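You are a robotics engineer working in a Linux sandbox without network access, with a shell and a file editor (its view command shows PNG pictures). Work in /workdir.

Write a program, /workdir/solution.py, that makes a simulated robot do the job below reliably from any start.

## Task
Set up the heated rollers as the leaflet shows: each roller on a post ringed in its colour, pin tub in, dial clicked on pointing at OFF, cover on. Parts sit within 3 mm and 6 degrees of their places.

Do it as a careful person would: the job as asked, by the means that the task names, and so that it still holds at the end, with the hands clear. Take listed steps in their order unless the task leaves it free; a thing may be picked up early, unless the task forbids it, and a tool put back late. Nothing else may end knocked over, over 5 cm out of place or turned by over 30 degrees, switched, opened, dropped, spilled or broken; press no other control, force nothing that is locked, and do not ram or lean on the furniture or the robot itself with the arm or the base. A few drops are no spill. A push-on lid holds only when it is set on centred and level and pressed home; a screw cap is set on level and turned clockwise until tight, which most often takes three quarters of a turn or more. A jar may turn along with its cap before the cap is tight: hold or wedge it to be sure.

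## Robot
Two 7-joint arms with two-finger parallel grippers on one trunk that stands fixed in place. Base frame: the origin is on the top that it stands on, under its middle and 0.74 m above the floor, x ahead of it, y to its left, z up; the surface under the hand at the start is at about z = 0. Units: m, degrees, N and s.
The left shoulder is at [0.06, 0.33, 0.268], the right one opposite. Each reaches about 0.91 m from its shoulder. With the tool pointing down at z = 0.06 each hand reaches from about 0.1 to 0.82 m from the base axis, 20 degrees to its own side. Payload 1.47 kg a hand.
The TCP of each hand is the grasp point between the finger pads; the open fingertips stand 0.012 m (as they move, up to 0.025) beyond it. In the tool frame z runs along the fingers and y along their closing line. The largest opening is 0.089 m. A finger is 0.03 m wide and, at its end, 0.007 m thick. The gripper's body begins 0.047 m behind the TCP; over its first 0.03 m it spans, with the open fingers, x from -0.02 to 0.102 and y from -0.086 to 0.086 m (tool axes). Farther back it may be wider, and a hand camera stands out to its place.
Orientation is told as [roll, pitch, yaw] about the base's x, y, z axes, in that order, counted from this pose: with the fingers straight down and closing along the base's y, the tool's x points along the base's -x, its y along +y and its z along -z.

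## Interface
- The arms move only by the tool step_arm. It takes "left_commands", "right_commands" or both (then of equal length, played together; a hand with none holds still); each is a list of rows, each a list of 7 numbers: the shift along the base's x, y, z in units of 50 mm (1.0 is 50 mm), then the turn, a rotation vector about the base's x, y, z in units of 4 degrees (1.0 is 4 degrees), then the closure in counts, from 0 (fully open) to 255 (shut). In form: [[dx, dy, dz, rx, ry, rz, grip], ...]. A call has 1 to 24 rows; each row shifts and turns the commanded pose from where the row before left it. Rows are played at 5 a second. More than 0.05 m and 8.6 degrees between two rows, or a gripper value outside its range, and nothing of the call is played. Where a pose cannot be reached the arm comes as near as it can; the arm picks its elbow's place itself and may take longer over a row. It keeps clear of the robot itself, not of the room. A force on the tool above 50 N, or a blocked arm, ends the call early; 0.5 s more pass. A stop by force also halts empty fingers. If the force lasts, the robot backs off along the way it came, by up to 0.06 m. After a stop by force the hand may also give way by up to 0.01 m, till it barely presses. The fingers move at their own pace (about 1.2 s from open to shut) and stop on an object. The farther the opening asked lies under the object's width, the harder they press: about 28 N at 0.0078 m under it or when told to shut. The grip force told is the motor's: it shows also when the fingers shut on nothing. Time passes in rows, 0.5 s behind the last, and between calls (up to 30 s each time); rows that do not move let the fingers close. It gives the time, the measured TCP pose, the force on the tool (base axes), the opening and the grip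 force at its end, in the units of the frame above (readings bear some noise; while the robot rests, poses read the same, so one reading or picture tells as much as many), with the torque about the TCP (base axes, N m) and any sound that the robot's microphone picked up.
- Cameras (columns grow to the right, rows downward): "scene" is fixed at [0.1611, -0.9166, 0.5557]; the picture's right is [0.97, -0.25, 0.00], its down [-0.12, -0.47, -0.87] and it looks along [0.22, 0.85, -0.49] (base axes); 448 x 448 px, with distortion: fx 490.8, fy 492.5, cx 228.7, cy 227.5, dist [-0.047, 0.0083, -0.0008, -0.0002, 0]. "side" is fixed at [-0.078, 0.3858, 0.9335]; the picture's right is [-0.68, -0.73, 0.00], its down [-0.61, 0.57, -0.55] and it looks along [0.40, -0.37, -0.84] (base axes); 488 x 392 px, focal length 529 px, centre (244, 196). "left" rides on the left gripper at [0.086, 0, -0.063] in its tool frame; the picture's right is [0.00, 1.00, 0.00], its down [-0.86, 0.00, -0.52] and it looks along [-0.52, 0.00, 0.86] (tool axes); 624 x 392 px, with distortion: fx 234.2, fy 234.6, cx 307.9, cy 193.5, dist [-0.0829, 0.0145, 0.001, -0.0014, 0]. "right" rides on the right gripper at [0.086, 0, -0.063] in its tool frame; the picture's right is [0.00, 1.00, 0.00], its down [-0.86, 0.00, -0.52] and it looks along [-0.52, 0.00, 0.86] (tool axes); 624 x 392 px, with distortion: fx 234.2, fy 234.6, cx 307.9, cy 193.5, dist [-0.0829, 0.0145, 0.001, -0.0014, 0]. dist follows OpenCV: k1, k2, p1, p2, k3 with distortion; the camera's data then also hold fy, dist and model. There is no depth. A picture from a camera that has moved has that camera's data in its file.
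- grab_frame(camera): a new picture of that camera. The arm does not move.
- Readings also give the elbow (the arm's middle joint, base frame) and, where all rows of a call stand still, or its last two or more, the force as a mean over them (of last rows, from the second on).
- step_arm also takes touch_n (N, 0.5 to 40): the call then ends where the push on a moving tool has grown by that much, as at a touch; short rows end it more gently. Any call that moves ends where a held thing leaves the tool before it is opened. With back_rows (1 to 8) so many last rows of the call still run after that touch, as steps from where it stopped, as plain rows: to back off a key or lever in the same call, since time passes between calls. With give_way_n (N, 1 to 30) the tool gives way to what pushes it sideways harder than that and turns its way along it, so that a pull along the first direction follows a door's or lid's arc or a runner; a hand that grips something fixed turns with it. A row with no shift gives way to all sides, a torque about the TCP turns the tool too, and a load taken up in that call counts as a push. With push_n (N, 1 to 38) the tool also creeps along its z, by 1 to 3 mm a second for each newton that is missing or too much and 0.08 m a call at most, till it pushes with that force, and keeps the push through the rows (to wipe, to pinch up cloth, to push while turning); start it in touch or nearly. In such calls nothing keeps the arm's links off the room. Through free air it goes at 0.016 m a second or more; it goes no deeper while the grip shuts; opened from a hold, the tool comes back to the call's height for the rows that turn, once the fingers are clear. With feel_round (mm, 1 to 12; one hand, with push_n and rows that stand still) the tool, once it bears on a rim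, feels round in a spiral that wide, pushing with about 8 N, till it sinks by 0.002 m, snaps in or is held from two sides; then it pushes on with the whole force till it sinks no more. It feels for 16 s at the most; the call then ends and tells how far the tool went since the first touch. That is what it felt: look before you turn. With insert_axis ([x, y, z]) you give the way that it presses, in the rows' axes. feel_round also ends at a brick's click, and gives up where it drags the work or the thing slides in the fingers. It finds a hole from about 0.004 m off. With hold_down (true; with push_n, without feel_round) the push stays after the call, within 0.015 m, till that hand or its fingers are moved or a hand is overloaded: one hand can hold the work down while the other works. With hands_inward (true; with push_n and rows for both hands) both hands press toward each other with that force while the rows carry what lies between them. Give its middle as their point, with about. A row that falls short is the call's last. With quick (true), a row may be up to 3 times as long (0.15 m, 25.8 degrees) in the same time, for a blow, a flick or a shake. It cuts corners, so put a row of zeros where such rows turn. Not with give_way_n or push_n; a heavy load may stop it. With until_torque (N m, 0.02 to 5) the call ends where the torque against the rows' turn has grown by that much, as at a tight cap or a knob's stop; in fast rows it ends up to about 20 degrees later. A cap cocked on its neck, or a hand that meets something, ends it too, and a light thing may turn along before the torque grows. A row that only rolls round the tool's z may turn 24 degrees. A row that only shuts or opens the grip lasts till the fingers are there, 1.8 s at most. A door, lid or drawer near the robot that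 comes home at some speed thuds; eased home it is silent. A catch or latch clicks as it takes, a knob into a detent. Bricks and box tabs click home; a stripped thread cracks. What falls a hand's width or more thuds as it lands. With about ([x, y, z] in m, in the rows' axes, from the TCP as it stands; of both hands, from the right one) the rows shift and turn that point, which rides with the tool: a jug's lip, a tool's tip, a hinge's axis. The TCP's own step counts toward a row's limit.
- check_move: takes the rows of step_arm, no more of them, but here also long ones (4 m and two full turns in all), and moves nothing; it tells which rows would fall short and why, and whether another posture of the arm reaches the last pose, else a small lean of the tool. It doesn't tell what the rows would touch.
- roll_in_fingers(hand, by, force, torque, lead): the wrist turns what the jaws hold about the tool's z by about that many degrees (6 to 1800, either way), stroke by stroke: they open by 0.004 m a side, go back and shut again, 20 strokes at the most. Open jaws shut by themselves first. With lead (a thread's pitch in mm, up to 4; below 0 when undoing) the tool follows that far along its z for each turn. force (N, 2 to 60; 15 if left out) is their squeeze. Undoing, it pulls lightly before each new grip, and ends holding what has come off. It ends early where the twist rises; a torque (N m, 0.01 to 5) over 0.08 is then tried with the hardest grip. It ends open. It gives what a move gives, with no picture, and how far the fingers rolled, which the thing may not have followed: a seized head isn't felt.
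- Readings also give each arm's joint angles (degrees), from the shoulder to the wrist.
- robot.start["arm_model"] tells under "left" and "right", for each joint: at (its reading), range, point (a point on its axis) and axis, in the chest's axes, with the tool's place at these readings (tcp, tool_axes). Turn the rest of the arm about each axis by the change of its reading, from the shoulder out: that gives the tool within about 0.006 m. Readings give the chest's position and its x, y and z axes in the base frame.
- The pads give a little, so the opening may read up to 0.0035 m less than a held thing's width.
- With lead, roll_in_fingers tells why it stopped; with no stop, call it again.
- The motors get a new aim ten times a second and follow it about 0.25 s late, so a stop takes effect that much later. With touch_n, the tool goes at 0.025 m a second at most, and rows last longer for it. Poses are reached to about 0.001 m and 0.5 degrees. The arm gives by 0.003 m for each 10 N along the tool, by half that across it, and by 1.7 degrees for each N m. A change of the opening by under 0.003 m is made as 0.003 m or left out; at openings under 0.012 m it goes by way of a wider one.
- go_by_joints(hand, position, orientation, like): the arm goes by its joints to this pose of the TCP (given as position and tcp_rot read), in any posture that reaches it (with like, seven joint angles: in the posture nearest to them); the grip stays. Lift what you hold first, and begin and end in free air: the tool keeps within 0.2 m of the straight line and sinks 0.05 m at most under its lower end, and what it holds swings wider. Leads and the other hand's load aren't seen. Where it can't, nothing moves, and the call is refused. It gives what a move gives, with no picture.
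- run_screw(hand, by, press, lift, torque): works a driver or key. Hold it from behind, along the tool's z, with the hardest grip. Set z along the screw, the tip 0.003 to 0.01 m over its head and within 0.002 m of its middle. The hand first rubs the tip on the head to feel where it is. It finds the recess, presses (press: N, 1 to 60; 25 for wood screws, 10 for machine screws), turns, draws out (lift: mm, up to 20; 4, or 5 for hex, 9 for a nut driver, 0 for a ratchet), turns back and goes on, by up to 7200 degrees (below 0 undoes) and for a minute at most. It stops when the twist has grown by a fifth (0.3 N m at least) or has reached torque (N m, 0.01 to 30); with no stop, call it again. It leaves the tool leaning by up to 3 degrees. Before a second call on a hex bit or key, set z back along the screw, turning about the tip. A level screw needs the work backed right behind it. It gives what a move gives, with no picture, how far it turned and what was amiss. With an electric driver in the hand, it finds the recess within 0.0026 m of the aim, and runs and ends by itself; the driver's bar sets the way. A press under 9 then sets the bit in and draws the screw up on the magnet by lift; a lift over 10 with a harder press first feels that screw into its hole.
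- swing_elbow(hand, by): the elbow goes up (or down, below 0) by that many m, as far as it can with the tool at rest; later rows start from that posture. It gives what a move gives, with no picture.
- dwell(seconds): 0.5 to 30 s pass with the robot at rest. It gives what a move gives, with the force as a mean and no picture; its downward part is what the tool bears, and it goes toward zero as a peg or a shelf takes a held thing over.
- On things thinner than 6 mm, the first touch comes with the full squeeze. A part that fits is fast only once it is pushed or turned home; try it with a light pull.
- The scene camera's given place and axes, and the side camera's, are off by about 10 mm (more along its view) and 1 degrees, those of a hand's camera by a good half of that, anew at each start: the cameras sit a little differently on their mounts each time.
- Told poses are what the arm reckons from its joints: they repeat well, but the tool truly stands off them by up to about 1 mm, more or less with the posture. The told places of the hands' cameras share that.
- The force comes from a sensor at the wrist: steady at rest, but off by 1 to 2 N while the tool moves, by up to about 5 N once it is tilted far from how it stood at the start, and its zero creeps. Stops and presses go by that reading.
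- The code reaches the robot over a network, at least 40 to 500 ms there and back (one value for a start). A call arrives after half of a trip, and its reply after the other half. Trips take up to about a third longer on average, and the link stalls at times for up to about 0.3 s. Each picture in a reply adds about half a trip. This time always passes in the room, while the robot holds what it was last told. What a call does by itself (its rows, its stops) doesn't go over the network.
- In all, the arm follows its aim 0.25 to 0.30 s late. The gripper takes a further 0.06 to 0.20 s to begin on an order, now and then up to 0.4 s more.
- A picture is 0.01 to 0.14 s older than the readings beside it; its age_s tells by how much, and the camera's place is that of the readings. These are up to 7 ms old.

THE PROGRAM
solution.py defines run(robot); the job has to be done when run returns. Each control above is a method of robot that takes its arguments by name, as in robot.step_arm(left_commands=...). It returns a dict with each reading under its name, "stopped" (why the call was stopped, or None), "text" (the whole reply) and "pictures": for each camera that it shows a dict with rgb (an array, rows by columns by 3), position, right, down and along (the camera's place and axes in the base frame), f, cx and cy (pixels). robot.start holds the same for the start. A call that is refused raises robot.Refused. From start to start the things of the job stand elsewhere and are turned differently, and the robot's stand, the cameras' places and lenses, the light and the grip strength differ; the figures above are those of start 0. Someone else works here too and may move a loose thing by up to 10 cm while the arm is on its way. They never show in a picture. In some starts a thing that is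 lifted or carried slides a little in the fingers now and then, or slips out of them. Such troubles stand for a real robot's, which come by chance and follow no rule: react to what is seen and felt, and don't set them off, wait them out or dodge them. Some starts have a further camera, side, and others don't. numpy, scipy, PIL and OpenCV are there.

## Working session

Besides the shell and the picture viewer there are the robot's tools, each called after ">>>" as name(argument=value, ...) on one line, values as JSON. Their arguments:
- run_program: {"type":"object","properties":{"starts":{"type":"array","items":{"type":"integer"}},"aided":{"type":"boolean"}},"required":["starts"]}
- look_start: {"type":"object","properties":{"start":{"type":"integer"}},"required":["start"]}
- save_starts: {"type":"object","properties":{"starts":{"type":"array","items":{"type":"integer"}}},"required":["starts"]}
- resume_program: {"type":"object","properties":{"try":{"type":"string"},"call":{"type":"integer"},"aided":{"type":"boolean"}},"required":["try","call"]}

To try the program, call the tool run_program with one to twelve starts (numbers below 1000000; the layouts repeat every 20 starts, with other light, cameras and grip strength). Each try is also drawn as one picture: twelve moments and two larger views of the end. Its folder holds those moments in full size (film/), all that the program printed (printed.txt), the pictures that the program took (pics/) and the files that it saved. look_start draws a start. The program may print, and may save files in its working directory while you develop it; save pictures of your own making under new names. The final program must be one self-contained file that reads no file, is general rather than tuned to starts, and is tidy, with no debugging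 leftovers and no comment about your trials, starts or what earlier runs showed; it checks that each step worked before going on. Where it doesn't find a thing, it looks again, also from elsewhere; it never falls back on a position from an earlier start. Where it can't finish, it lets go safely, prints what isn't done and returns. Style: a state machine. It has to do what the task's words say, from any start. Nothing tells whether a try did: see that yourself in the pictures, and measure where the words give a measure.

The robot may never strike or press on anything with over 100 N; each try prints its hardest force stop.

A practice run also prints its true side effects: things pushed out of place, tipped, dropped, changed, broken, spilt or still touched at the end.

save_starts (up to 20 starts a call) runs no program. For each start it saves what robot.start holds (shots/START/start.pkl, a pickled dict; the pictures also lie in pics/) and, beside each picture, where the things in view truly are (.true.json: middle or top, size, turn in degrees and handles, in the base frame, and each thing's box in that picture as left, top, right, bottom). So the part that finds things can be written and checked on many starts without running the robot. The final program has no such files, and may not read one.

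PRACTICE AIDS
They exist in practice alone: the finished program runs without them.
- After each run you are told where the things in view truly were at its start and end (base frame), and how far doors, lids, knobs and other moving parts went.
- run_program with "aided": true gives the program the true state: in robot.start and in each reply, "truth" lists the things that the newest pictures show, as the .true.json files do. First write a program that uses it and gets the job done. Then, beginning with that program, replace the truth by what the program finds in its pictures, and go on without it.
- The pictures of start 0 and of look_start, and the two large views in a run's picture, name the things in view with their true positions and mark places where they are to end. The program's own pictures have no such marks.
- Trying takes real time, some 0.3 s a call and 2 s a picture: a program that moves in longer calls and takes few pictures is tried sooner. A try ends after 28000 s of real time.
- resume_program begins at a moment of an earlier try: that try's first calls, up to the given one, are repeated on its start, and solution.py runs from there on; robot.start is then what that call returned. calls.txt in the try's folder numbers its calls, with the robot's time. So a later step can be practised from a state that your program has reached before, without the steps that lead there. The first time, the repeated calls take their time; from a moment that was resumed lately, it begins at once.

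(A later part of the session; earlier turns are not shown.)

```bash
cd /workdir/dev; for s in 10 15 14; do echo == $s; t=$(grep "PLAN dial" ../runs/018_start$s/log.txt | tail -1 | sed 's/.*\[\([0-9]*\)\] PLAN.*/\1/'); grep "PLAN\|SHUN\|TROUB\|REFU" ../runs/018_start$s/log.txt | cut -c1-170; W=190 ./lg 018_start$s $((t+36)) 9999 "LOOK\|go_b\|STATE\|heater \|hold slid\|seated? [pt]\| step . [0-9]*  \[" ; done
```

```text
== 10
[72] PLAN pin tub [ 0.195  -0.3647  0.0081] tilt 0 right phi 30 cost 2.8 seat  [-31. -28.  26. 144.   1.  90. 158.]
[137] PLAN dial [ 0.2134 -0.4921  0.008 ] tilt 0 right phi 15 cost 5.4 seat  [ -81.  -28.   12.  150. -157.  -51.  107.]
[182]   step r 24 {'touch_n': 28} [0.2467, -0.2539, 0.0875] [0.1, 14.7, 134.7] F [0.3, 0.2, 1.8] w 0.0  TOUCH 16
[188] seated? dial sup 1.00 [34] True [ 0.5299 -0.6796 -0.568 ] [ 0.0011 -0.0008 -0.1466]
[211] seated? dial sup 1.00 [34 34 34 34 34] True [ 0.0641 -0.2751 -0.6111] [0.0016 0.008  0.9524]
[215] PROBE before [([0.24, -0.249, 0.051], -89.0, 0)]
[218]   step r 13 {'touch_n': 4} [0.2369, -0.2469, 0.0727] [0.1, 15.1, 134.9] F [0.3, 0.1, -0.3] w 0.0432   
[220]   step r 2 {'until_torque': 0.25} [0.2374, -0.2478, 0.0743] [0.1, 15.5, 146.4] F [0.2, 0.5, 3.3] w 0.0331   {'heard': 'pop'}
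[220] PROBE twisted [([0.24, -0.25, 0.052], -77.0, 0)]
[222]   step r 2 {'until_torque': 0.25} [0.2377, -0.2473, 0.0743] [0.2, 15.2, 134.9] F [-0.5, 0.9, 3.9] w 0.0331   
[222] PROBE back [([0.24, -0.25, 0.052], -89.0, 1)]
[225]   step r 15 {'touch_n': 35} [0.2367, -0.2474, 0.1034] [0.2, 15.1, 134.8] F [0.3, 0.1, -0.2] w 0.0331   
[225] PROBE pulled [([0.239, -0.25, 0.082], -89.0, 1)]
[232] END BAD pink 193.6/0/0 | BAD pink 260.1/0/0 | BAD pink 328.0/0/0 | BAD purp 121.6/0/0 | BAD purp 171.1/0/0 | BAD purp 223.7/0/0 | BAD purp 277.7/0/0 | BAD teal 90.1/29/0 | BAD teal 133
== 15
[86] PLAN pin tub [ 0.2225 -0.318   0.008 ] tilt 0 right phi 30 cost 2.2 seat  [ -15.  -29.    0.  148.   15.   88. -154.]
[154] PLAN dial [ 0.2341 -0.4955  0.0079] tilt 0 right phi 0 cost 2.6 seat  [ -2. -58. -37. 160. -32.  74. -88.]
[198]   step r 24 {'touch_n': 28} [0.1711, -0.0299, 0.0844] [-0.2, 0.4, 33.1] F [-0.6, -1.8, 2.5] w 0.0  TOUCH 15
[204] seated? dial sup 1.00 [34] True [-0.3818 -0.1782 -0.7339] [0.0013 0.0004 0.3168]
[225] seated? dial sup 1.00 [34 34 34 34 19] True [-0.1657 -0.3249 -0.3435] [0.0061 0.0045 0.1791]
[231] PROBE before [([0.172, -0.028, 0.051], -176.0, 0)]
[235]   step r 13 {'touch_n': 4} [0.1723, -0.0262, 0.0699] [-0.2, 0.2, 32.9] F [-0.2, 0.0, -0.1] w 0.0435   
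[238]   step r 2 {'until_torque': 0.25} [0.1732, -0.0264, 0.0699] [0.0, 0.2, 40.6] F [0.7, -0.5, 0.3] w 0.0325  stopped in row 2 (right hand): the torque grew by the amount asked
[238] PROBE twisted [([0.172, -0.027, 0.051], -175.0, 0)]
[239]   step r 2 {'until_torque': 0.25} [0.1735, -0.0267, 0.0697] [0.0, 0.2, 29.3] F [-0.4, 0.1, 0.5] w 0.0325   
[239] PROBE back [([0.172, -0.027, 0.051], 173.0, 0)]
[243]   step r 15 {'touch_n': 35} [0.1735, -0.0267, 0.0997] [0.0, 0.2, 29.4] F [-0.1, -0.3, 0.2] w 0.0325   
[243] PROBE pulled [([0.172, -0.028, 0.081], 173.0, 0)]
[252] END BAD pink 349.1/0/0 | BAD pink 345.1/0/0 | BAD pink 355.1/0/0 | BAD purp 158.0/89/0 | BAD purp 175.4/89/0 | BAD purp 207.1/89/0 | BAD purp 227.3/0/0 | BAD teal 168.0/0/0 | BAD teal 
== 14
[76] PLAN pin tub [ 0.1732 -0.3814  0.008 ] tilt 0 right phi 30 cost 3.6 seat  [ -3. -26.   1. 145.  -9.  89. 162.]
[151] TROUBLE no dial can be reached
[208] PLAN dial [ 0.1708 -0.454   0.0079] tilt 0 right phi 0 cost 5.5 seat  [-104.  -33.   48.  145. -153.  -61.  -78.]
[257] REFUSED go_by_joints {'hand': 'right', 'position': [0.21700832214269544, -0.19054252699143168, 0.18291507144165176], 'orientation': [-3.1805546814635168e-15, 0.0, 9
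[261] REFUSED go_by_joints {'hand': 'right', 'position': [0.21700832214269544, -0.19054252699143168, 0.18291507144165176], 'orientation': [-3.1805546814635168e-15, 0.0, 9
[261] REFUSED go_by_joints {'hand': 'right', 'position': [0.21700832214269544, -0.19054252699143168, 0.18291507144165176], 'orientation': [-3.1805546814635168e-15, 0.0, 9
[263] REFUSED go_by_joints {'hand': 'right', 'position': [0.21700832214269544, -0.19054252699143168, 0.18291507144165176], 'orientation': [-3.1805546814635168e-15, 0.0, 9
[263] REFUSED go_by_joints {'hand': 'right', 'position': [0.21700832214269544, -0.19054252699143168, 0.18291507144165176], 'orientation': [-3.1805546814635168e-15, 0.0, 9
[264] REFUSED go_by_joints {'hand': 'right', 'position': [0.21700832214269544, -0.19054252699143168, 0.18291507144165176], 'orientation': [-3.1805546814635168e-15, 0.0, 9
[264] SHUN
[264] TROUBLE there is no way to carry the dial
[348] PLAN dial [ 0.3913 -0.1201 -0.0001] tilt 0 right phi 15 cost 3.1 seat  [ 37.  -2.   1. 125. -10.  69. 147.]
[387] refit sup 0.94 [34] [ 0.5181 -0.5764  0.0841] [-0.002 -0.    -0.   ] ev 1.5
[387] mark [-0.      0.      0.0755]
[391]   step r 13 {'touch_n': 4} [0.3915, -0.1174, 0.0311] [0.2, 15.0, 75.1] F [0.2, -0.9, 0.3] w 0.0439   
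[400] hold firm * [21] [23] [-0.4  0.3 -0.1] [-0. -0.  0.]
[400] mark [ 0.0014  0.001  -0.5572]
[400] TRUEHOLD dial before [ 0.3 -0.1 -0. ] after [ 0.7 -0.4  0. ] tilt true 0 before 0 after 0 
[402] hold firm * [21] [24] [ 0.1 -0.3 -0.2] [ 0. -0.  0.]
[402] mark [0.0007 0.0021 0.9466]
[402] TRUEHOLD dial before [ 0.5 -0.1 -0.1] after [0.4 0.2 0. ] tilt true 0 before 0 after 0 
[406]   step r 10 {'touch_n': 12} [0.177, -0.1877, 0.0754] [0.0, 15.1, 69.2] F [-0.4, -2.7, 4.8] w 0.0341   
[407]   step r 2 {'touch_n': 8} [0.177, -0.1878, 0.075] [0.0, 15.1, 69.2] F [0.1, -2.4, 3.1] w 0.0341  TOUCH 2
[407] height 0.0017331689889742846
[408] hold firm * [20] [22] [ 0.2  0.1 -0.1] [ 0. -0.  0.]
[408] mark [-0.     -0.0004 -1.0136]
[408] TRUEHOLD dial before [1.2 0.4 0.1] after [1.  0.2 0.1] tilt true 2 before 0 after 0 
[417]   step r 24 {'touch_n': 28} [0.1734, -0.1981, 0.0878] [0.0, 15.0, 70.5] F [0.4, -1.2, 1.7] w 0.0  TOUCH 15
[423] seated? dial sup 1.00 [34] True [ 0.0666 -0.2345 -0.3936] [-0.0012  0.0018 -0.0957]
[443] seated? dial sup 0.99 [25 22 11 19 34] True [ 0.3046 -0.0625 -0.2336] [ 0.0004  0.0027 -0.3552]
[447] PROBE before [([0.175, -0.192, 0.051], -95.0, 0)]
[450]   step r 13 {'touch_n': 4} [0.176, -0.1869, 0.0732] [0.1, 15.1, 70.5] F [0.5, -1.1, 0.3] w 0.0437   
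[452]   step r 2 {'until_torque': 0.25} [0.1762, -0.1874, 0.0735] [0.0, 15.4, 81.7] F [4.3, -3.4, 0.8] w 0.0333   
[452] PROBE twisted [([0.175, -0.192, 0.051], -95.0, 0)]
[454]   step r 2 {'until_torque': 0.25} [0.1766, -0.1873, 0.0733] [-0.1, 15.5, 70.7] F [0.7, -1.4, -0.1] w 0.0333   {'heard': 'pop'}
[454] PROBE back [([0.175, -0.192, 0.051], -106.0, 0)]
[457]   step r 15 {'touch_n': 35} [0.1758, -0.1874, 0.103] [-0.1, 15.5, 70.8] F [0.0, -0.8, -0.3] w 0.0333   
[457] PROBE pulled [([0.174, -0.192, 0.081], -106.0, 0)]
[464] END BAD pink 190.2/0/0 | BAD pink 258.9/0/0 | BAD pink 328.2/0/0 | BAD purp 144.9/0/0 | BAD purp 191.3/0/0 | BAD purp 241.9/0/0 | BAD purp 294.4/0/0 | BAD teal 114.4/0/0 | BAD teal 161
```

```bash
cd /workdir/dev; wc -l src/*.py debug.py; cat src/80_job.py
```

```text
     9 src/00_head.py
   156 src/10_geometry.py
    59 src/20_gripper.py
   318 src/30_view.py
   130 src/40_heater.py
    72 src/45_room.py
   342 src/50_parts.py
   310 src/60_arm.py
   105 src/70_world.py
   181 src/75_plan.py
   435 src/80_job.py
    91 debug.py
  2208 total
# ---------------------------------------------------------------- the job

MOST_STEPS, MOST_TROUBLES, MOST_INSERTIONS = 500, 14, 3
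EASY_COST, MOST_COST = 6, 20
OVER_ROLLERS, ARMS_APART = 0.128, 0.04
ANY_PART = Box(Pose(), (0, -1, 0), (0.7, 1, 0.125))


class Job:
    """The state machine. Each state is a method that returns the next one; Trouble in any leads to recover."""

    def __init__(self, robot):
        self.arms = [Arm(robot, "right"), Arm(robot, "left")]
        self.world = World()
        self.arm, self.plan, self.doubtful, self.holding = self.arms[0], None, None, False
        self.surveys = self.troubles = self.insertions = self.detours = 0
        self.inspected = self.confused = False

    def run(self):
        state = self.clear_table_top
        for _ in range(MOST_STEPS):
            try:
                state = state()
            except Trouble as trouble:
                print(f"{state.__name__}: {trouble}")
                log('TROUBLE', trouble)
                self.troubles += 1
                state = self.recover if self.troubles <= MOST_TROUBLES + 3 * self.holding else None
            if not state:
                break
        self.finish()

    # ---- moving and looking

    def other(self, arm):
        return self.arms[self.arms[0] is arm]

    def stand(self, arm, tight=False):
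        """The robot's fixed parts, as wide as this arm has to keep off them."""
        own, other = [LEAST_KEEP_OUT] * 2 if tight else (OWN_KEEP_OUT, OTHER_KEEP_OUT)
        return MAST + arm.column(own) + self.other(arm).column(other)

    def obstacles(self, arm, things=ANY_CLUTTER):
        return self.stand(arm) + self.other(arm).links(ARMS_APART) + [TABLE, BACK_WALL, ANY_PART] + things

    def planner(self, part, tight=False):
        return Planner(self.world, part, {arm: self.stand(arm, tight) for arm in self.arms}, tight)

    def look(self):
        arm, other = self.arm, self.other(self.arm)
        return arm.look(MAST + arm.column() + arm.links()[:FOREARM.stop] + other.column() + other.links())

    def look_from(self, eye, target, headings=ALL_HEADINGS):
        """A list with the view from there; an empty one if the camera can't get there."""
        reached = self.arm.swing_to_any(view_poses(eye, target, headings), self.obstacles(self.arm))
        return [self.look()] if reached else []

    def park(self, arm):
        place = np.array([0.33, 0.55 * np.sign(arm.chain.shoulder[1]), 0.36])
        tools = [Pose(place, roll.R @ TOOL_DOWN) for roll in ROLLS[::3]]
        if np.linalg.norm(arm.pose.p - place) > 0.02 and not arm.swing_to_any(tools, self.obstacles(arm)):
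            raise Trouble(f"the {arm.side} arm finds no way aside")

    def use(self, arm):
        self.park(self.other(arm))
        self.arm = arm

    def withdraw(self):
        """Lift the hand, with what it holds, clear of everything on the table."""
        load = (self.plan.part.kind, self.plan.hold) if self.holding else ()
        if raised(self.arm.pose, *load).p[2] > self.arm.pose.p[2] + 0.003:
            self.arm.move(hover_over(self.arm.pose), 0.012)
            self.arm.move(raised(self.arm.pose, *load))

    def reach_over(self, contact, things, hand_balls):
        """Swing to the top of a contact. Tells whether the robot would go down from there; if not, it is shunned."""
        arm = self.arm
        if (arm.swing(contact.posture, contact.top, self.obstacles(arm, things), hand_balls)
                and arm.can_move(hover_over(contact.tool), contact.tool)):
            return True
        arm.shun(contact.tool, contact.posture)
        log('SHUN')
        return False

    def view_heater(self):
        """Look at the heater from all round and learn where it is; the first time, also how the camera sits."""
        arm, world, shift = self.arm, self.world, 0.4 * self.surveys
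        side = np.sign(arm.chain.shoulder[1])
        eye = np.array([0.33, 0.05 * side, 0.46]) + 0.06 * np.sin([shift, 2 * shift, 0])
        views = self.look_from(eye, (0.31, 0, 0), np.radians([180, 170, 190, 0]))
        if not views:
            raise Trouble("there is no way to look at the heater")
        screens = [solid for part in world.parts if part.seat and part.kind is not COVER for solid in part.solids()]
        guesses = [pose for pose in (world.heater, spot_heater(views)) if pose]
        if not guesses:
            raise Trouble("the heater is not to be seen")
        pose = guesses[-1]
        if arm.camera.calibrated:
            fits = [fit_heater(guess, views, FLAT_SPREAD, screens) for guess in guesses]
            pose = max(fits, key=lambda fit: fit.support).pose
        for angle in side * (np.radians(135 + 90 * np.arange(4)) + shift):
            eye = pose.p + 0.07 * np.array([np.cos(angle), np.sin(angle), 0]) + 0.33 * UP
            views += self.look_from(eye, pose.p + 0.04 * UP, angle + np.radians([0, -15, 15, -30, 30]))
        if arm.camera.calibrated:
            fit = fit_heater(pose, views, FLAT_SPREAD, screens)
        else:
            fit = calibrate(arm.camera, views, pose)
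            if fit.support < 0.7 or len(views) < 3:
                arm.camera = None
                raise Trouble("the pictures of the heater do not agree")
        log('heater', fit.pose.p, fit.pose.R[:2, 0], fit.support, arm.camera.correction)
        if fit.support > 0.4:
            world.place_heater(fit.pose)
        return views

    def view_side(self):
        """Look over this arm's half of the table, from other places each time."""
        side, views = np.sign(self.arm.chain.shoulder[1]), []
        middle = np.array([0.33, (0.30, 0.38, 0.24)[self.surveys % 3] * side, 0])
        for offset in circle(4) @ turn(UP * 0.5 * self.surveys) * (0.17, 0.24 * side, 0):
            views += self.look_from(middle + offset + 0.40 * UP, middle + 0.3 * offset)
        return views

    # ---- the part in the hand

    def still_held(self):
        return abs(self.arm.opening - self.plan.part.kind.width) < 0.0045

    def measure_hold(self):
        """Learn from a new view how the part sits in the fingers; it may have slid. Gives the view."""
        plan, kind, view = self.plan, self.plan.part.kind, self.look()
        if not self.still_held():
            raise Trouble(f"the {kind.name} has slipped out")
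        pose, pads = view.tool @ plan.hold.inverse(), plan.hold @ Pose(UP * 0.012)
        firm = Fit(pose, kind.outlines, [view], [8e-4, 0.001, 4e-4, 0.003, 0.008, 0.003], pivot=pads)
        sideways, deeper, degrees = kind.slides
        slides = grid(span(sideways, 0.001), [0], span(deeper, 0.001), [0], np.radians(span(degrees, 1.5)), [0])
        slid = search(firm.pose, kind.outlines, [view], slides, pivot=pads)
        spread = np.maximum(np.ptp(slides, axis=0) / 12, [0, 6e-4, 4e-4, 0.003, 0.003, 0.003])
        slid = Fit(slid, kind.outlines, [view], spread, (), (3, 2, 2), pads)
        pose = slid.pose if slid.hits.sum() > firm.hits.sum() + 0.12 * firm.expected.sum() else firm.pose
        for name, fit in (('firm', firm), ('slid', slid)):
            d = (view.tool.inverse() @ fit.pose @ pads), plan.hold.inverse() @ pads
            d = d[1].step_to(d[0])
            log('hold', name, '*' * (fit.pose is pose), fit.hits, fit.expected, (d[:3] * 1000).round(1), np.degrees(d[3:]).round(1))
        if kind is DIAL:
            marked = DIAL.find_mark(pose, [view], ())
            log('mark', marked and np.degrees(pose.step_to(marked)[3:]))
            pose = marked or pose
        plan.hold = pose.inverse() @ view.tool
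        if kind.top_evidence(pose, [view], ()) < -0.8:
            raise Trouble(f"the {kind.name} is held upside down")
        return view

    def measure_heater(self, view):
        """Learn from the view exactly where the heater is. Tells whether it is about where it was."""
        held = self.plan.part.kind.solids(view.tool @ self.plan.hold.inverse())
        screens = self.world.part_solids(self.plan.part) + held * (self.plan.part.kind is not COVER)
        fit = fit_heater(self.world.heater, [view], [0.002, 0.002, 4e-4, 1e-3, 1e-3, 0.005], screens)
        d = self.world.heater.step_to(fit.pose)
        log('heater sup %.2f' % fit.support, fit.expected, d[:3] * 1000, np.degrees(d[3:]))
        if fit.support > 0.4:
            self.world.place_heater(fit.pose)
        return fit.support > 0.25 or fit.expected.sum() < 40

    def tool_over_goal(self, height):
        return (self.world.heater @ self.plan.goal.seat).shifted(UP * height) @ self.plan.hold

    def height_over_goal(self):
        return self.arm.pose.p[2] - self.tool_over_goal(0).p[2]

    def nearest_arms(self, part):
        return sorted(self.arms, key=lambda arm: np.linalg.norm(arm.chain.shoulder - part.pose.p))

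    def plan_for(self, part, most_cost, to_seat=True, to_spot=False, tight=False):
        """The cheapest plan for the part, or None. Putting it on a spot costs extra, and more each time."""
        world, best, extra = self.world, None, 2 * (1 + self.detours)
        choices = [(world.seat_goals(part.kind), 0)] if to_seat else []
        if to_spot:
            choices += [(world.spot_goals(part, False), extra), (world.spot_goals(part, part.pose.tilt > 45), 2 * extra)]
        for goals, surcharge in choices:
            plan = self.planner(part, tight).plan(self.nearest_arms(part), goals, most_cost - surcharge)
            if plan:
                best, most_cost = plan, plan.cost + surcharge
        if best: log('PLAN', part.kind.name, part.pose.p, 'tilt %.0f' % part.pose.tilt, best.arm.side, 'phi %.0f' % (np.sign(best.hold.R[2, 0] + 1e-6) * degrees_between(-best.hold.axis, UP)), 'cost %.1f' % best.cost, 'seat' if best.goal.seat else (best.goal.pose.p, round(best.goal.pose.tilt)), 'TIGHT' * tight, np.degrees(best.contact.posture).round())
        return best

    # ---- states

    def clear_table_top(self):
        for arm in self.arms:
            if arm.pose.p[2] < 0.33:
                arm.move(arm.pose.shifted(UP * (0.33 - arm.pose.p[2])))
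        return self.survey

    def survey(self):
        """Find the heater, what sits on it, and everything else on the table."""
        world, views = self.world, []
        try:
            for arm in sorted(self.arms, key=lambda arm: arm is not self.arm):
                self.use(arm)
                new_camera = arm.camera is None
                own = self.view_heater() if new_camera or not views else []
                own += self.view_side()
                if new_camera:
                    world.place_heater(calibrate(arm.camera, own, world.heater).pose)
                views += own
        finally:
            self.surveys += 1
        world.forget_loose()
        world.check_seats(views)
        world.find_loose(views)
        self.inspected, self.confused = True, False
        return self.choose

    def inspect(self):
        """See from all round that what was put on the heater sits right."""
        self.inspected = self.world.check_seats(self.view_heater())
        if not self.inspected:
            raise Trouble("something does not sit right on the heater")
        return self.choose

    def choose(self):
        """Take the first of the parts now due that is easy to bring to its seat."""
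        due = self.world.due_kinds()
        if due in ([], [COVER]) and not self.inspected:
            return self.inspect
        if not due:
            return None
        for part in self.world.loose(due):
            if not part.sure:
                self.doubtful = part
                return self.examine
            self.plan = self.plan_for(part, EASY_COST)
            if self.plan:
                return self.approach
        return self.choose_harder

    def choose_harder(self):
        """Allow awkward holds and a handier place on the way; then a squeeze past a column; then moving a neighbour."""
        due = self.world.due_kinds()
        parts = self.world.loose(due)
        if not parts:
            raise Trouble(f"no {due[0].name} is to be seen")
        for arm in self.arms:
            self.park(arm)
        plans = chain((self.plan_for(part, MOST_COST, True, True, tight) for tight in (False, True) for part in parts),
                      (self.plan_for(part, MOST_COST, False, True) for part in self.world.neighbours(parts)))
        self.plan = next(filter(None, plans), None)
        if not self.plan:
            for arm in self.arms:
                arm.failures.clear()
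            raise Trouble(f"no {parts[0].kind.name} can be reached")
        return self.approach

    def examine(self):
        """Look at the ends of a part whose top has not been seen yet, till it is clear which way up it is."""
        part, kind, screens, views = self.doubtful, self.doubtful.kind, self.world.screens(self.doubtful), []
        self.use(self.nearest_arms(part)[0])
        for tools in end_view_poses(part, screens):
            if self.arm.swing_to_any(tools, self.obstacles(self.arm, self.world.solids())):
                views.append(self.look())
                fits = [refit_part(kind, way, views, screens) for way in kind.ways_up(part.pose)]
                evidence = [kind.top_evidence(fit.pose, views, screens) for fit in fits]
                log('examine', np.round(evidence, 2), [round(fit.support, 2) for fit in fits])
                if fits[np.argmax(evidence)].support > 0.4:
                    part.pose = fits[np.argmax(evidence)].pose
                    if max(evidence) > 0.5:
                        break
        part.sure = True
        return self.choose

    def approach(self):
        """Bring the open hand over the part and see exactly where it is."""
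        plan, part, kind, arm = self.plan, self.plan.part, self.plan.part.kind, self.plan.arm
        self.use(arm)
        arm.grip(kind.width + SLACK)
        if not self.reach_over(plan.contact, self.world.solids(), HAND_BALLS):
            return self.choose
        arm.move(hover_over(plan.contact.tool))
        view, screens = self.look(), self.world.screens(part)
        fit = refit_part(kind, part.pose, [view], screens)
        d = part.pose.step_to(fit.pose)
        evidence = kind.top_evidence(fit.pose, [view], screens)
        log('refit sup %.2f' % fit.support, fit.expected, d[:3] * 1000, np.degrees(d[3:]), 'ev %.1f' % evidence)
        if fit.support < 0.4:
            raise Trouble(f"the {kind.name} is no longer where it was")
        if evidence < -0.6:
            part.pose = kind.ways_up(fit.pose)[-1]
            self.withdraw()
            return self.choose
        part.pose = fit.pose
        marked = kind is DIAL and DIAL.find_mark(fit.pose, [view], screens)
        if marked:
            log('mark', np.degrees(fit.pose.step_to(marked)[3:]))
            plan.hold, part.pose = marked.inverse() @ fit.pose @ plan.hold, marked
        return self.grasp

    def grasp(self):
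        arm, kind = self.arm, self.plan.part.kind
        tool = self.plan.part.pose @ self.plan.hold
        self.inspected = self.inspected and kind is COVER
        arm.move(hover_over(tool))
        arm.feel(tool, 4)
        if np.linalg.norm(arm.pose.p - tool.p) > 0.0025:
            arm.shun(tool)
            raise Trouble(f"the fingers met something on their way to the {kind.name}")
        arm.grip(0)
        if not self.still_held():
            arm.shun(tool)
            raise Trouble(f"the fingers did not close on the {kind.name}")
        self.holding, self.insertions, arm.heard = True, 0, ""
        self.withdraw()
        return self.carry

    def carry(self):
        plan, arm, kind = self.plan, self.arm, self.plan.part.kind
        for roll, contact in self.planner(plan.part).leaves(arm, plan.hold, plan.goal)[:8]:
            if self.reach_over(contact, self.world.solids(plan.part), load_balls(kind, plan.hold)):
                plan.hold = ROLLS[roll] @ plan.hold
                return self.align if plan.goal.seat else self.set_aside
        raise Trouble(f"there is no way to carry the {kind.name}")

    def align(self):
        """Come down over the seat in steps, each time seeing where the part and the heater are."""
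        kind, seat = self.plan.part.kind, self.plan.goal.seat
        heights = (OVER_ROLLERS - seat.p[2], kind.mouth + 0.008)
        for height in heights[min(self.insertions, 1):]:
            self.arm.move(self.tool_over_goal(height), 0.015)
            if not self.measure_heater(self.measure_hold()) and height == heights[0]:
                raise Trouble("the heater is no longer where it was")
        self.arm.move(self.tool_over_goal(kind.mouth + 0.005))
        return self.insert

    def insert(self):
        """Lower the part by touch till it is home; if it catches on a rim, feel round for the way in."""
        arm, kind = self.arm, self.plan.part.kind
        self.insertions += 1
        self.inspected = False
        if not arm.feel(self.tool_over_goal(max(0.001, kind.mouth - 0.010)), 12, 0.0015):
            arm.feel(self.tool_over_goal(-0.002), 8, 0.003)
        log('height', self.height_over_goal())
        if self.height_over_goal() > 0.004:
            arm.stay(3, push_n=10, feel_round=5, insert_axis=[0, 0, -1])
            log('height', self.height_over_goal())
        if self.height_over_goal() < 0.004:
            return self.click if kind is DIAL else self.release
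        arm.move(arm.pose.shifted(UP * (kind.mouth + 0.008 - self.height_over_goal())), 0.004)
        if self.insertions == MOST_INSERTIONS:
            raise Trouble(f"the {kind.name} does not go home")
        return self.align

    def click(self):
        """Turn the dial on its spindle to point at OFF, then press it with the closed fingertips till it snaps on."""
        arm, plan = self.arm, self.plan
        self.measure_hold()
        seat = self.world.heater @ plan.goal.seat
        arm.move(Pose((arm.pose @ plan.hold.inverse()).p, seat.R) @ plan.hold)
        arm.grip(DIAL.width + SLACK)
        self.holding = False
        arm.move(arm.pose.shifted(0.025 * UP), 0.012)
        arm.grip(0)
        lowest = arm.pose.at([np.clip(-0.3 * arm.pose.R[2, 0], -0.015, 0.015), 0, tip_reach(0)])
        tool = arm.pose.shifted(seat.at(UP * DIAL.height) - lowest)
        arm.move(tool.shifted(0.008 * UP), 0.006)
        for newtons in (28, 38):
            if "snap" not in arm.heard:
                arm.feel(tool.shifted(-0.022 * UP), newtons, 0.001)
                arm.move(tool.shifted(0.008 * UP), 0.006)
        self.world.dial_clicked = "snap" in arm.heard
        if not self.world.dial_clicked:
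            raise Trouble("the dial does not click on")
        return self.release

    def set_aside(self):
        plan, arm = self.plan, self.arm
        arm.move(hover_over(plan.goal.pose @ plan.hold))
        self.measure_hold()
        tool = plan.goal.pose @ plan.hold
        arm.move(hover_over(tool))
        arm.feel(tool.shifted(-0.003 * UP), 3)
        return self.release

    def release(self):
        part, goal = self.plan.part, self.plan.goal
        self.arm.grip(part.kind.width + SLACK)
        self.holding, self.detours = False, 0 if goal.seat else self.detours + 1
        part.seat, part.pose = goal.seat, self.world.heater @ goal.seat if goal.seat else goal.pose
        self.withdraw()
        if self.confused:
            return self.survey
        return self.inspect if goal.seat and not self.world.is_seated(part, [self.look()]) else self.choose

    def recover(self):
        """Get the hand empty and clear of the table, then look everything over."""
        arm, self.confused = self.arm, True
        arm.stay(3)
        self.holding = self.holding and self.still_held()
        if not self.holding and self.plan:
            arm.grip(max(arm.opening, self.plan.part.kind.width + SLACK))
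        self.withdraw()
        return self.put_back if self.holding else self.survey

    def put_back(self):
        """Find a free place for the part in the hand."""
        plan, world = self.plan, self.world
        planner = self.planner(plan.part)
        for goal in world.spot_goals(plan.part, False) + world.spot_goals(plan.part, True) + [plan.part]:
            if planner.leaves(self.arm, plan.hold, goal):
                plan.goal = goal
                return self.carry
        raise Trouble(f"there is no place for the {plan.part.kind.name}")

    # ---- the end

    def let_go(self):
        if self.holding:
            self.arm.feel(self.arm.pose.shifted(-UP * self.arm.pose.p[2]), 4, 0.015)
            self.arm.grip(self.plan.part.kind.width + SLACK)
            self.holding = False
        self.withdraw()

    def finish(self):
        """Set down what is still in the hand, take the hands away and tell what is left to do."""
        for step in [self.let_go] + [partial(self.park, arm) for arm in self.arms]:
            try:
                step()
            except Trouble as trouble:
                print(f"finish: {trouble}")
        left = [kind.name for kind in KINDS for seat in kind.seats if self.world.is_free(seat)]
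        print("Not done: " + ", ".join(left) if left else "The heated rollers are set up.")


def run(robot):
    Job(robot).run()
```

```bash
cd /workdir/dev; cat src/75_plan.py; cat debug.py
```

```text
# ---------------------------------------------------------------- planning

ROLLS = [Pose(R=turn(UP * np.radians(15 * k))) for k in range(24)]
ALL_HEADINGS = np.radians(np.arange(0, 360, 30))
SLACK, HOVER, CLEAR_HEIGHT, CLEAR_OF_COLUMN = 0.010, 0.05, 0.155, 0.21


@lru_cache(maxsize=None)
def holds(kind, lying):
    """The ways to hold such a part to put it down upright or lying, the surest first:
    each a cost and the tool's pose in the part's frame."""
    tip, found = tip_reach(kind.width), []
    line = np.outer(np.arange(kind.grip_low + 0.0005, kind.height, 0.001), UP)
    body = np.concatenate([solid.skin(0.008) for solid in kind.solids(Pose())])
    best_tilt, best_height = (90, kind.height / 2) if lying else (0, kind.height)
    for tilt in range(-150, 181, 15):
        R = turn(Y_AXIS * np.radians(tilt)) @ TOOL_DOWN
        sine, cosine = np.abs(R[[0, 2], 2])
        # The shallower bites let the pads' corners pass the axis of a lying part and yet stay off the table.
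        dips = [kind.radius - 0.0035] * int(sine > 0.4) + [0.0055] * int(sine > 0.8)
        for dip, bite in [(1, 0.010)] + [(dip, (dip - 0.016 * cosine) / sine) for dip in dips]:
            ways = []
            for anchor in line[::-1]:
                hold = Pose(anchor + R[:, 2] * (bite - tip), R)
                x, _, z = hold.local(line).T
                touching = line[(np.abs(x) < 0.013) & (z < tip - 0.002) & (z > tip - 0.038), 2]
                lowest = hold.at(UP * tip)[2] - 0.016 * sine
                if (len(touching) >= 6 and (abs(tilt) >= 90 or lying or lowest > kind.grip_low + 0.003)
                        and distances(PALM_SOLIDS, hold.local(body)).min() > 0.006):
                    cost = (abs(abs(tilt) - best_tilt) / 30 + 0.7 * (tilt < 0) + 0.1 * max(0, 20 - len(touching))
                            + 20 * max(0, abs(touching.mean() - best_height) - 0.010) + 0.7 * (dip < 0.006))
                    ways.append((cost, hold))
            lower = ways[len(ways) * (5 if lying else 3) // 6:]
            found += sorted(ways, key=lambda way: way[0])[:1] + lower[:len(ways) > 20]
    return sorted(found, key=lambda way: way[0])


def load_balls(kind, hold):
    """The hand's balls together with some that cover the part in it."""
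    solid = kind.solids(hold.inverse())[0]
    half = solid.half if isinstance(solid, Box) else solid.half[[0, 0, 1]]
    counts = np.ceil(half / half.min()).astype(int)
    middles = solid.pose.at(grid(*[(2 * np.arange(n) + 1 - n) * h / n for h, n in zip(half, counts)]))
    return np.r_[HAND_BALLS, np.c_[middles, np.full(len(middles), 1.3 * half.min())]]


def from_column(place):
    """The level line from the nearer column's axis to the place."""
    return (place - LEFT_COLUMN_FOOT * (1, np.copysign(1, place[1]), 0)) * (1, 1, 0)


def hover_over(tool):
    """The tool drawn back from a part: upward, away from a near column, and square to the fingers' closing line."""
    away, across = from_column(tool.p), tool.R[:, 1]
    back = UP + 0.7 * unit(away) * ramp(np.linalg.norm(away), 0.16, 0.10)
    return tool.shifted(HOVER * unit(back - across * (across @ back)))


def raised(tool, kind=None, hold=None):
    """The tool lifted till neither the hand nor the part that it holds can meet the parts on the table,
    and brought forward from a near column."""
    points = [gripper_skin(50)] + [solid.corners() for solid in (kind.solids(hold.inverse()) if kind else [])]
    x, y, _ = from_column(tool.p)
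    forward = np.sqrt(CLEAR_OF_COLUMN ** 2 - y ** 2) - x if np.hypot(x, y) < CLEAR_OF_COLUMN else 0
    return tool.shifted([forward, 0, max(0, CLEAR_HEIGHT - tool.at(np.concatenate(points))[:, 2].min())])


def end_view_poses(part, screens):
    """Yields lists of tool poses from which the camera sees an end of the part, the best views first."""
    ends = [(part.pose.at(UP * z), sign * part.pose.axis) for sign, z in ((1, part.kind.height), (-1, 0))]
    for distance, lift in ((0.26, 0.9), (0.33, 0.8), (0.3, 1.4)):
        for end, outward in (end for end in ends if end[1][2] > -0.3):
            eyes = [end + distance * unit(outward + lift * UP + aside * np.cross(UP, outward)) for aside in (0, 0.5, -0.5)]
            eyes = [eye for eye in eyes if not any(crosses(solid, end[None], eye, 0.004)[0] for solid in screens)]
            if eyes:
                yield [tool for eye in eyes for tool in view_poses(eye, end, ALL_HEADINGS)]


class Contact:
    """The tool's pose where it takes or leaves a part, and the pose and the posture high above it."""

    def __init__(self, tool, top, posture, cost):
        self.tool, self.top, self.posture, self.cost = tool, top, posture, cost


class Plan:
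    """An arm takes the part at the contact, with the tool at hold in the part's frame, and brings it to the goal."""

    def __init__(self, part, arm, hold, contact, goal, cost):
        self.part, self.arm, self.hold, self.contact, self.goal, self.cost = part, arm, hold, contact, goal, cost


class Planner:
    """Finds how to move one part among everything else."""

    def __init__(self, world, part, robot_parts, tight):
        """robot_parts tells for each arm what of the robot is in its way.
        If they are drawn tight, the robot is asked about each pose near a column."""
        self.part, self.kind, self.robot_parts, self.tight = part, part.kind, robot_parts, tight
        self.floor = [TABLE] + world.boards + heater_solids(world.heater)[:1]
        self.solids = world.furnishings + heater_solids(world.heater)[1:] + world.part_solids(part) + [BACK_WALL]
        width = round(self.kind.width * 1000)
        closed = gripper_skin(width)
        self.skin = np.r_[gripper_skin(width + round(SLACK * 1000)), closed[closed[:, 2] > 0.015]]

    def hand_room(self, arm, hold, pose):
        """The least gap round the hand on its way down to the part at this pose;
        -1 if it comes too near the floor or the part would meet something on that way."""
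        tool = pose @ hold
        if abs(tool.R[2, 1]) > 0.42 or tool.axis[2] > 0.1 or arm.has_failed(tool):
            return -1
        skin = tool.at(self.skin)
        if distances(self.floor, skin[skin[:, 2] < BODY_TOP + 0.003]).min(initial=1) < 0.0023:
            return -1
        hover = hover_over(tool)
        shifts = np.r_[np.outer((0, 0.4), hover.p - tool.p), np.linspace(hover.p, raised(hover).p, 4) - tool.p]
        gap = 0.012
        for shift in shifts:
            gap = min(gap, distances(self.solids + self.robot_parts[arm], skin + shift, 0.012).min())
            if gap <= 0:
                return gap
        body = self.kind.solids(pose)[0]
        around = [solid for solid in self.solids + self.floor if body.distance(solid.pose.p) > 0]
        return gap if distances(around, body.skin(0.016) + shifts[1:, None], 0.001).min() > -0.004 else -1

    def contacts(self, arm, hold, pose, rolls):
        """The best contacts, cheapest first, for these rolls of the hold about the part at this pose.
        Their keys are the roll and whether the wrist is flipped, which can't be changed with a load."""
        tools = [pose @ ROLLS[roll] @ hold for roll in rolls]
        gaps = np.array([self.hand_room(arm, ROLLS[roll] @ hold, pose) for roll in rolls])
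        usable = np.flatnonzero(gaps > 0.002)
        if not len(usable):
            return {}
        owner, q = arm.chain.postures(np.array([tools[i].p for i in usable]), np.array([tools[i].R for i in usable]))
        if not len(q):
            return {}
        owner = usable[owner]
        hovers = [hover_over(tool) for tool in tools]
        tops = {i: raised(hovers[i], self.kind, hold) for i in usable}
        solids = self.solids + self.robot_parts[arm] + self.floor
        strain = arm.chain.strain(q)
        q, low_gap = arm.chain.follow(q, np.array([hovers[i].p - tools[i].p for i in owner]), solids)
        q, high_gap = arm.chain.follow(q, np.array([tops[i].p - hovers[i].p for i in owner]), solids)
        gap = np.minimum(low_gap, high_gap)
        cost = (np.maximum(strain, arm.chain.strain(q)) + 2 * (1 - gaps[owner] / 0.012) ** 2 + 2 * ramp(gap, 0.03, 0)
                + 0.1 * np.abs(q - arm.posture).max(1))
        found = {}
        for k in np.argsort(cost):
            i = owner[k]
            if gap[k] > 0.005 and not arm.has_failed(tools[i], q[k]):
                found.setdefault((rolls[i], is_flipped(q[k])), Contact(tools[i], tops[i], q[k], cost[k]))
        return {key: contact for key, contact in found.items() if not self.tight
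                or np.linalg.norm(from_column(contact.tool.p)) > CLEAR_OF_COLUMN or arm.can_reach(contact.tool)}

    def leaves(self, arm, hold, goal):
        """The rolls and contacts at which the arm can leave at the goal the part that it holds now."""
        contacts = self.contacts(arm, hold, goal.pose, self.kind.alike)
        return [(roll, contact) for (roll, flipped), contact in contacts.items() if flipped == is_flipped(arm.posture)]

    def plan(self, arms, goals, most_cost):
        """The best way to take the part and bring it to one of the goals; None if there is none."""
        best = None
        for hold_cost, hold in holds(self.kind, goals[0].pose.tilt > 45) if goals else ():
            if hold_cost + 1.2 > most_cost:
                break
            for arm in arms:
                takes = self.contacts(arm, hold, self.part.pose, self.kind.grips)
                for goal in goals if takes else ():
                    leaves = self.contacts(arm, hold, goal.pose, self.kind.grips)
                    pairs = [(hold_cost + take.cost + leaves[key].cost, roll, flipped)
                             for (roll, flipped), take in takes.items()
                             for key in (((roll + k) % 24, flipped) for k in self.kind.alike) if key in leaves]
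                    if pairs and min(pairs)[0] < most_cost:
                        most_cost, roll, flipped = min(pairs)
                        best = Plan(self.part, arm, ROLLS[roll] @ hold, takes[roll, flipped], goal, most_cost)
                        break
                if best and best.cost < hold_cost + 2:
                    break
        return best

import pickle, time, sys, traceback
_log=open('log.txt','w'); _n=[0]; _clock=[0.0]
np.set_printoptions(precision=4,suppress=True,linewidth=200)
def log(*a):
    print('[%.0f]'%_clock[0],*a,file=_log,flush=True)
STATES=[n for n in list(vars(Job))[list(vars(Job)).index('clear_table_top'):] if not n.startswith('__') and n not in('let_go','finish')]
_look=Arm.look
def look(self,*a,**k):
    v=_look(self,*a,**k); _n[0]+=1
    pic=dict(rgb=v.rgb,position=v.told.p,right=v.told.R[:,0],down=v.told.R[:,1],along=v.told.R[:,2],f=v.focal[0],fy=v.focal[1],cx=v.centre[0],cy=v.centre[1],dist=v.dist)
    pickle.dump(dict(pic=pic,side=self.side,tool=(v.tool.p,v.tool.R),opening=v.opening,posture=self.posture,correction=v.camera.correction),open('w%03d.pkl'%_n[0],'wb'))
    log('LOOK',_n[0],self.side,sys._getframe(1).f_code.co_name); return v
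Arm.look=look
class Spy:
    def __init__(s,r): s._r=r; s.start=r.start; s.Refused=r.Refused
    def __getattr__(s,name):
        f=getattr(s._r,name)
        def call(**k):
            try: r=f(**k)
            except s.Refused as e: log('REFUSED',name,k if name=='go_by_joints' else '',e); raise
            _clock[0]=r.get('clock',_clock[0])
            if 'truth' in r and name=='grab_frame': pickle.dump(r['truth'],open('t%03d.pkl'%(_n[0]+1),'wb'))
            side=k.get('hand') or ('left' if 'left_commands' in k else 'right')
            if name=='check_move':
                if any('short' in x for x in r): log('check',r['text'][:300])
            elif name!='grab_frame':
                rows=k.get(side+'_commands',[]); o={a:b for a,b in k.items() if a not in(side+'_commands','hand','position','orientation','like')}
                extra={a:b for a,b in r.items() if not a.startswith(('left_','right_','chest','head')) and a not in('text','pictures','truth','clock','stopped','stops so far') and 'allow' not in a}
                if name=='go_by_joints': extra['like_off']=round(float(np.abs(np.array(k['like'])-r[side+'_joint angles']).max()),1)
                if name=='go_by_joints' or np.abs(np.array(rows)[:,:6]).max()>0 or o or extra or rows[0][6]!=getattr(Spy,'g',0):
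                    log(' ',name[:4],side[0],len(rows),o or '',r[side+'_position'],r[side+'_tcp_rot'],'F',r[side+'_contact_force'],'w',r[side+'_gripper_width'],np.round(r[side+'_joint angles']).astype(int).tolist() if name=='go_by_joints' else '',r['stopped'] or '',extra or '')
                if rows: Spy.g=rows[0][6]
            return r
        return call
_run=run
def run(robot):
    try: _run(Spy(robot))
    except Exception: log(traceback.format_exc()); raise
def dump(job,name):
    w=job.world; P=lambda p:p and (p.p,p.R); B=lambda b:(P(b.pose),b.half)
    S=lambda p:(_KINDS.index(p.kind),P(p.pose),p.kind.seats.index(p.seat) if p.seat else None,p.sure)
    pl=job.plan
    pickle.dump(dict(heater=P(w.heater),furn=[B(b) for b in w.furnishings],boards=[B(b) for b in w.boards],spots=w.spots,parts=[S(p) for p in w.parts],
      arms=[(a.posture,P(a.pose),a.opening) for a in job.arms],arm=job.arms.index(job.arm),holding=job.holding,
      plan=pl and dict(part=w.parts.index(pl.part) if pl.part in w.parts else None,arm=job.arms.index(pl.arm),hold=P(pl.hold),tool=P(pl.contact.tool),top=P(pl.contact.top),posture=pl.contact.posture,goal=S(pl.goal))),open(name+'.pkl','wb'))
_k=[0]; _KINDS=list(KINDS)
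def _wrap(name):
    f=getattr(Job,name)
    def g(self):
        _k[0]+=1; dump(self,'s%03d'%_k[0]); log('STATE',name,'s%03d'%_k[0]); return f(self)
    g.__name__=name; setattr(Job,name,g)
for _name in STATES: _wrap(_name)
_T=[None]
NAMES={'pink roller':'pink hair','purple roller':'purple hair','teal roller':'teal hair','pin tub':'pin tub','dial':'heat dial','cover':'roller cover'}
def _truth():
    try: return pickle.load(open('t%03d.pkl'%_n[0],'rb'))
    except Exception: return []
_mh=Job.measure_hold
def measure_hold(self):
    before=self.plan.hold; v=_mh(self); k=self.plan.part.kind
    T=[t for t in _truth() if NAMES[k.name] in t['name']]
    if T:
        a,b=[(v.tool@h.inverse()) for h in (before,self.plan.hold)]; ca,cb=a.at(UP*k.height/2),b.at(UP*k.height/2)
        t=min(T,key=lambda t:np.linalg.norm(t['centre']-ca)); ea,eb=(t['centre']-ca)@v.tool.R*1000,(t['centre']-cb)@v.tool.R*1000
        log('TRUEHOLD',k.name[:4],'before',ea.round(1),'after',eb.round(1),'tilt true',t['tilt'],'before %.0f after %.0f'%(a.tilt,b.tilt),'SLIDE' if np.linalg.norm(ea)>2.7 or abs(t['tilt']-a.tilt)>2.5 else '')
    return v
Job.measure_hold=measure_hold
_fin=Job.finish
def finish(self):
    _fin(self); T=[]
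    for c in ('scene','left','right'):
        for t in self.arms[0].robot._r.grab_frame(camera=c).get('truth',[]):
            if t not in T: T.append(t)
    H=[t for t in T if t['name']=='roller heater']
    if not H: return
    h=Pose.flat(*H[0]['centre'][:2],np.radians(H[0]['yaw'])); out=[]
    if np.linalg.norm(h.p-self.world.heater.p)<0.003 and degrees_between(h.R[:,0],self.world.heater.R[:,0])<1: h=Pose(h.p,self.world.heater.R)
    for k in KINDS:
        for seat in k.seats:
            c=(h@seat).at(UP*k.height/2); U=[t for t in T if NAMES[k.name] in t['name']]
            if not U: out.append(k.name+' unseen'); continue
            t=min(U,key=lambda t:np.linalg.norm(t['centre']-c)); d=np.linalg.norm(t['centre']-c)*1000; yaw=(t['yaw']-H[0]['yaw']+180)%360-180
            yaw={DIAL:yaw,COVER:(yaw+90)%180-90}.get(k,0)
            out.append('%s%s %.1f/%d/%d'%('BAD ' if d>3 or t['tilt']>5 or abs(yaw)>5 else '',k.name[:4],d,t['tilt'],yaw))
    log('END',' | '.join(out),'clicked',self.world.dial_clicked,'troubles',self.troubles)
Job.finish=finish
_choose=Job.choose
def choose(self):
    if _clock[0]>2100: log('TIMECAP'); return None
    return _choose(self)
Job.choose=choose
```

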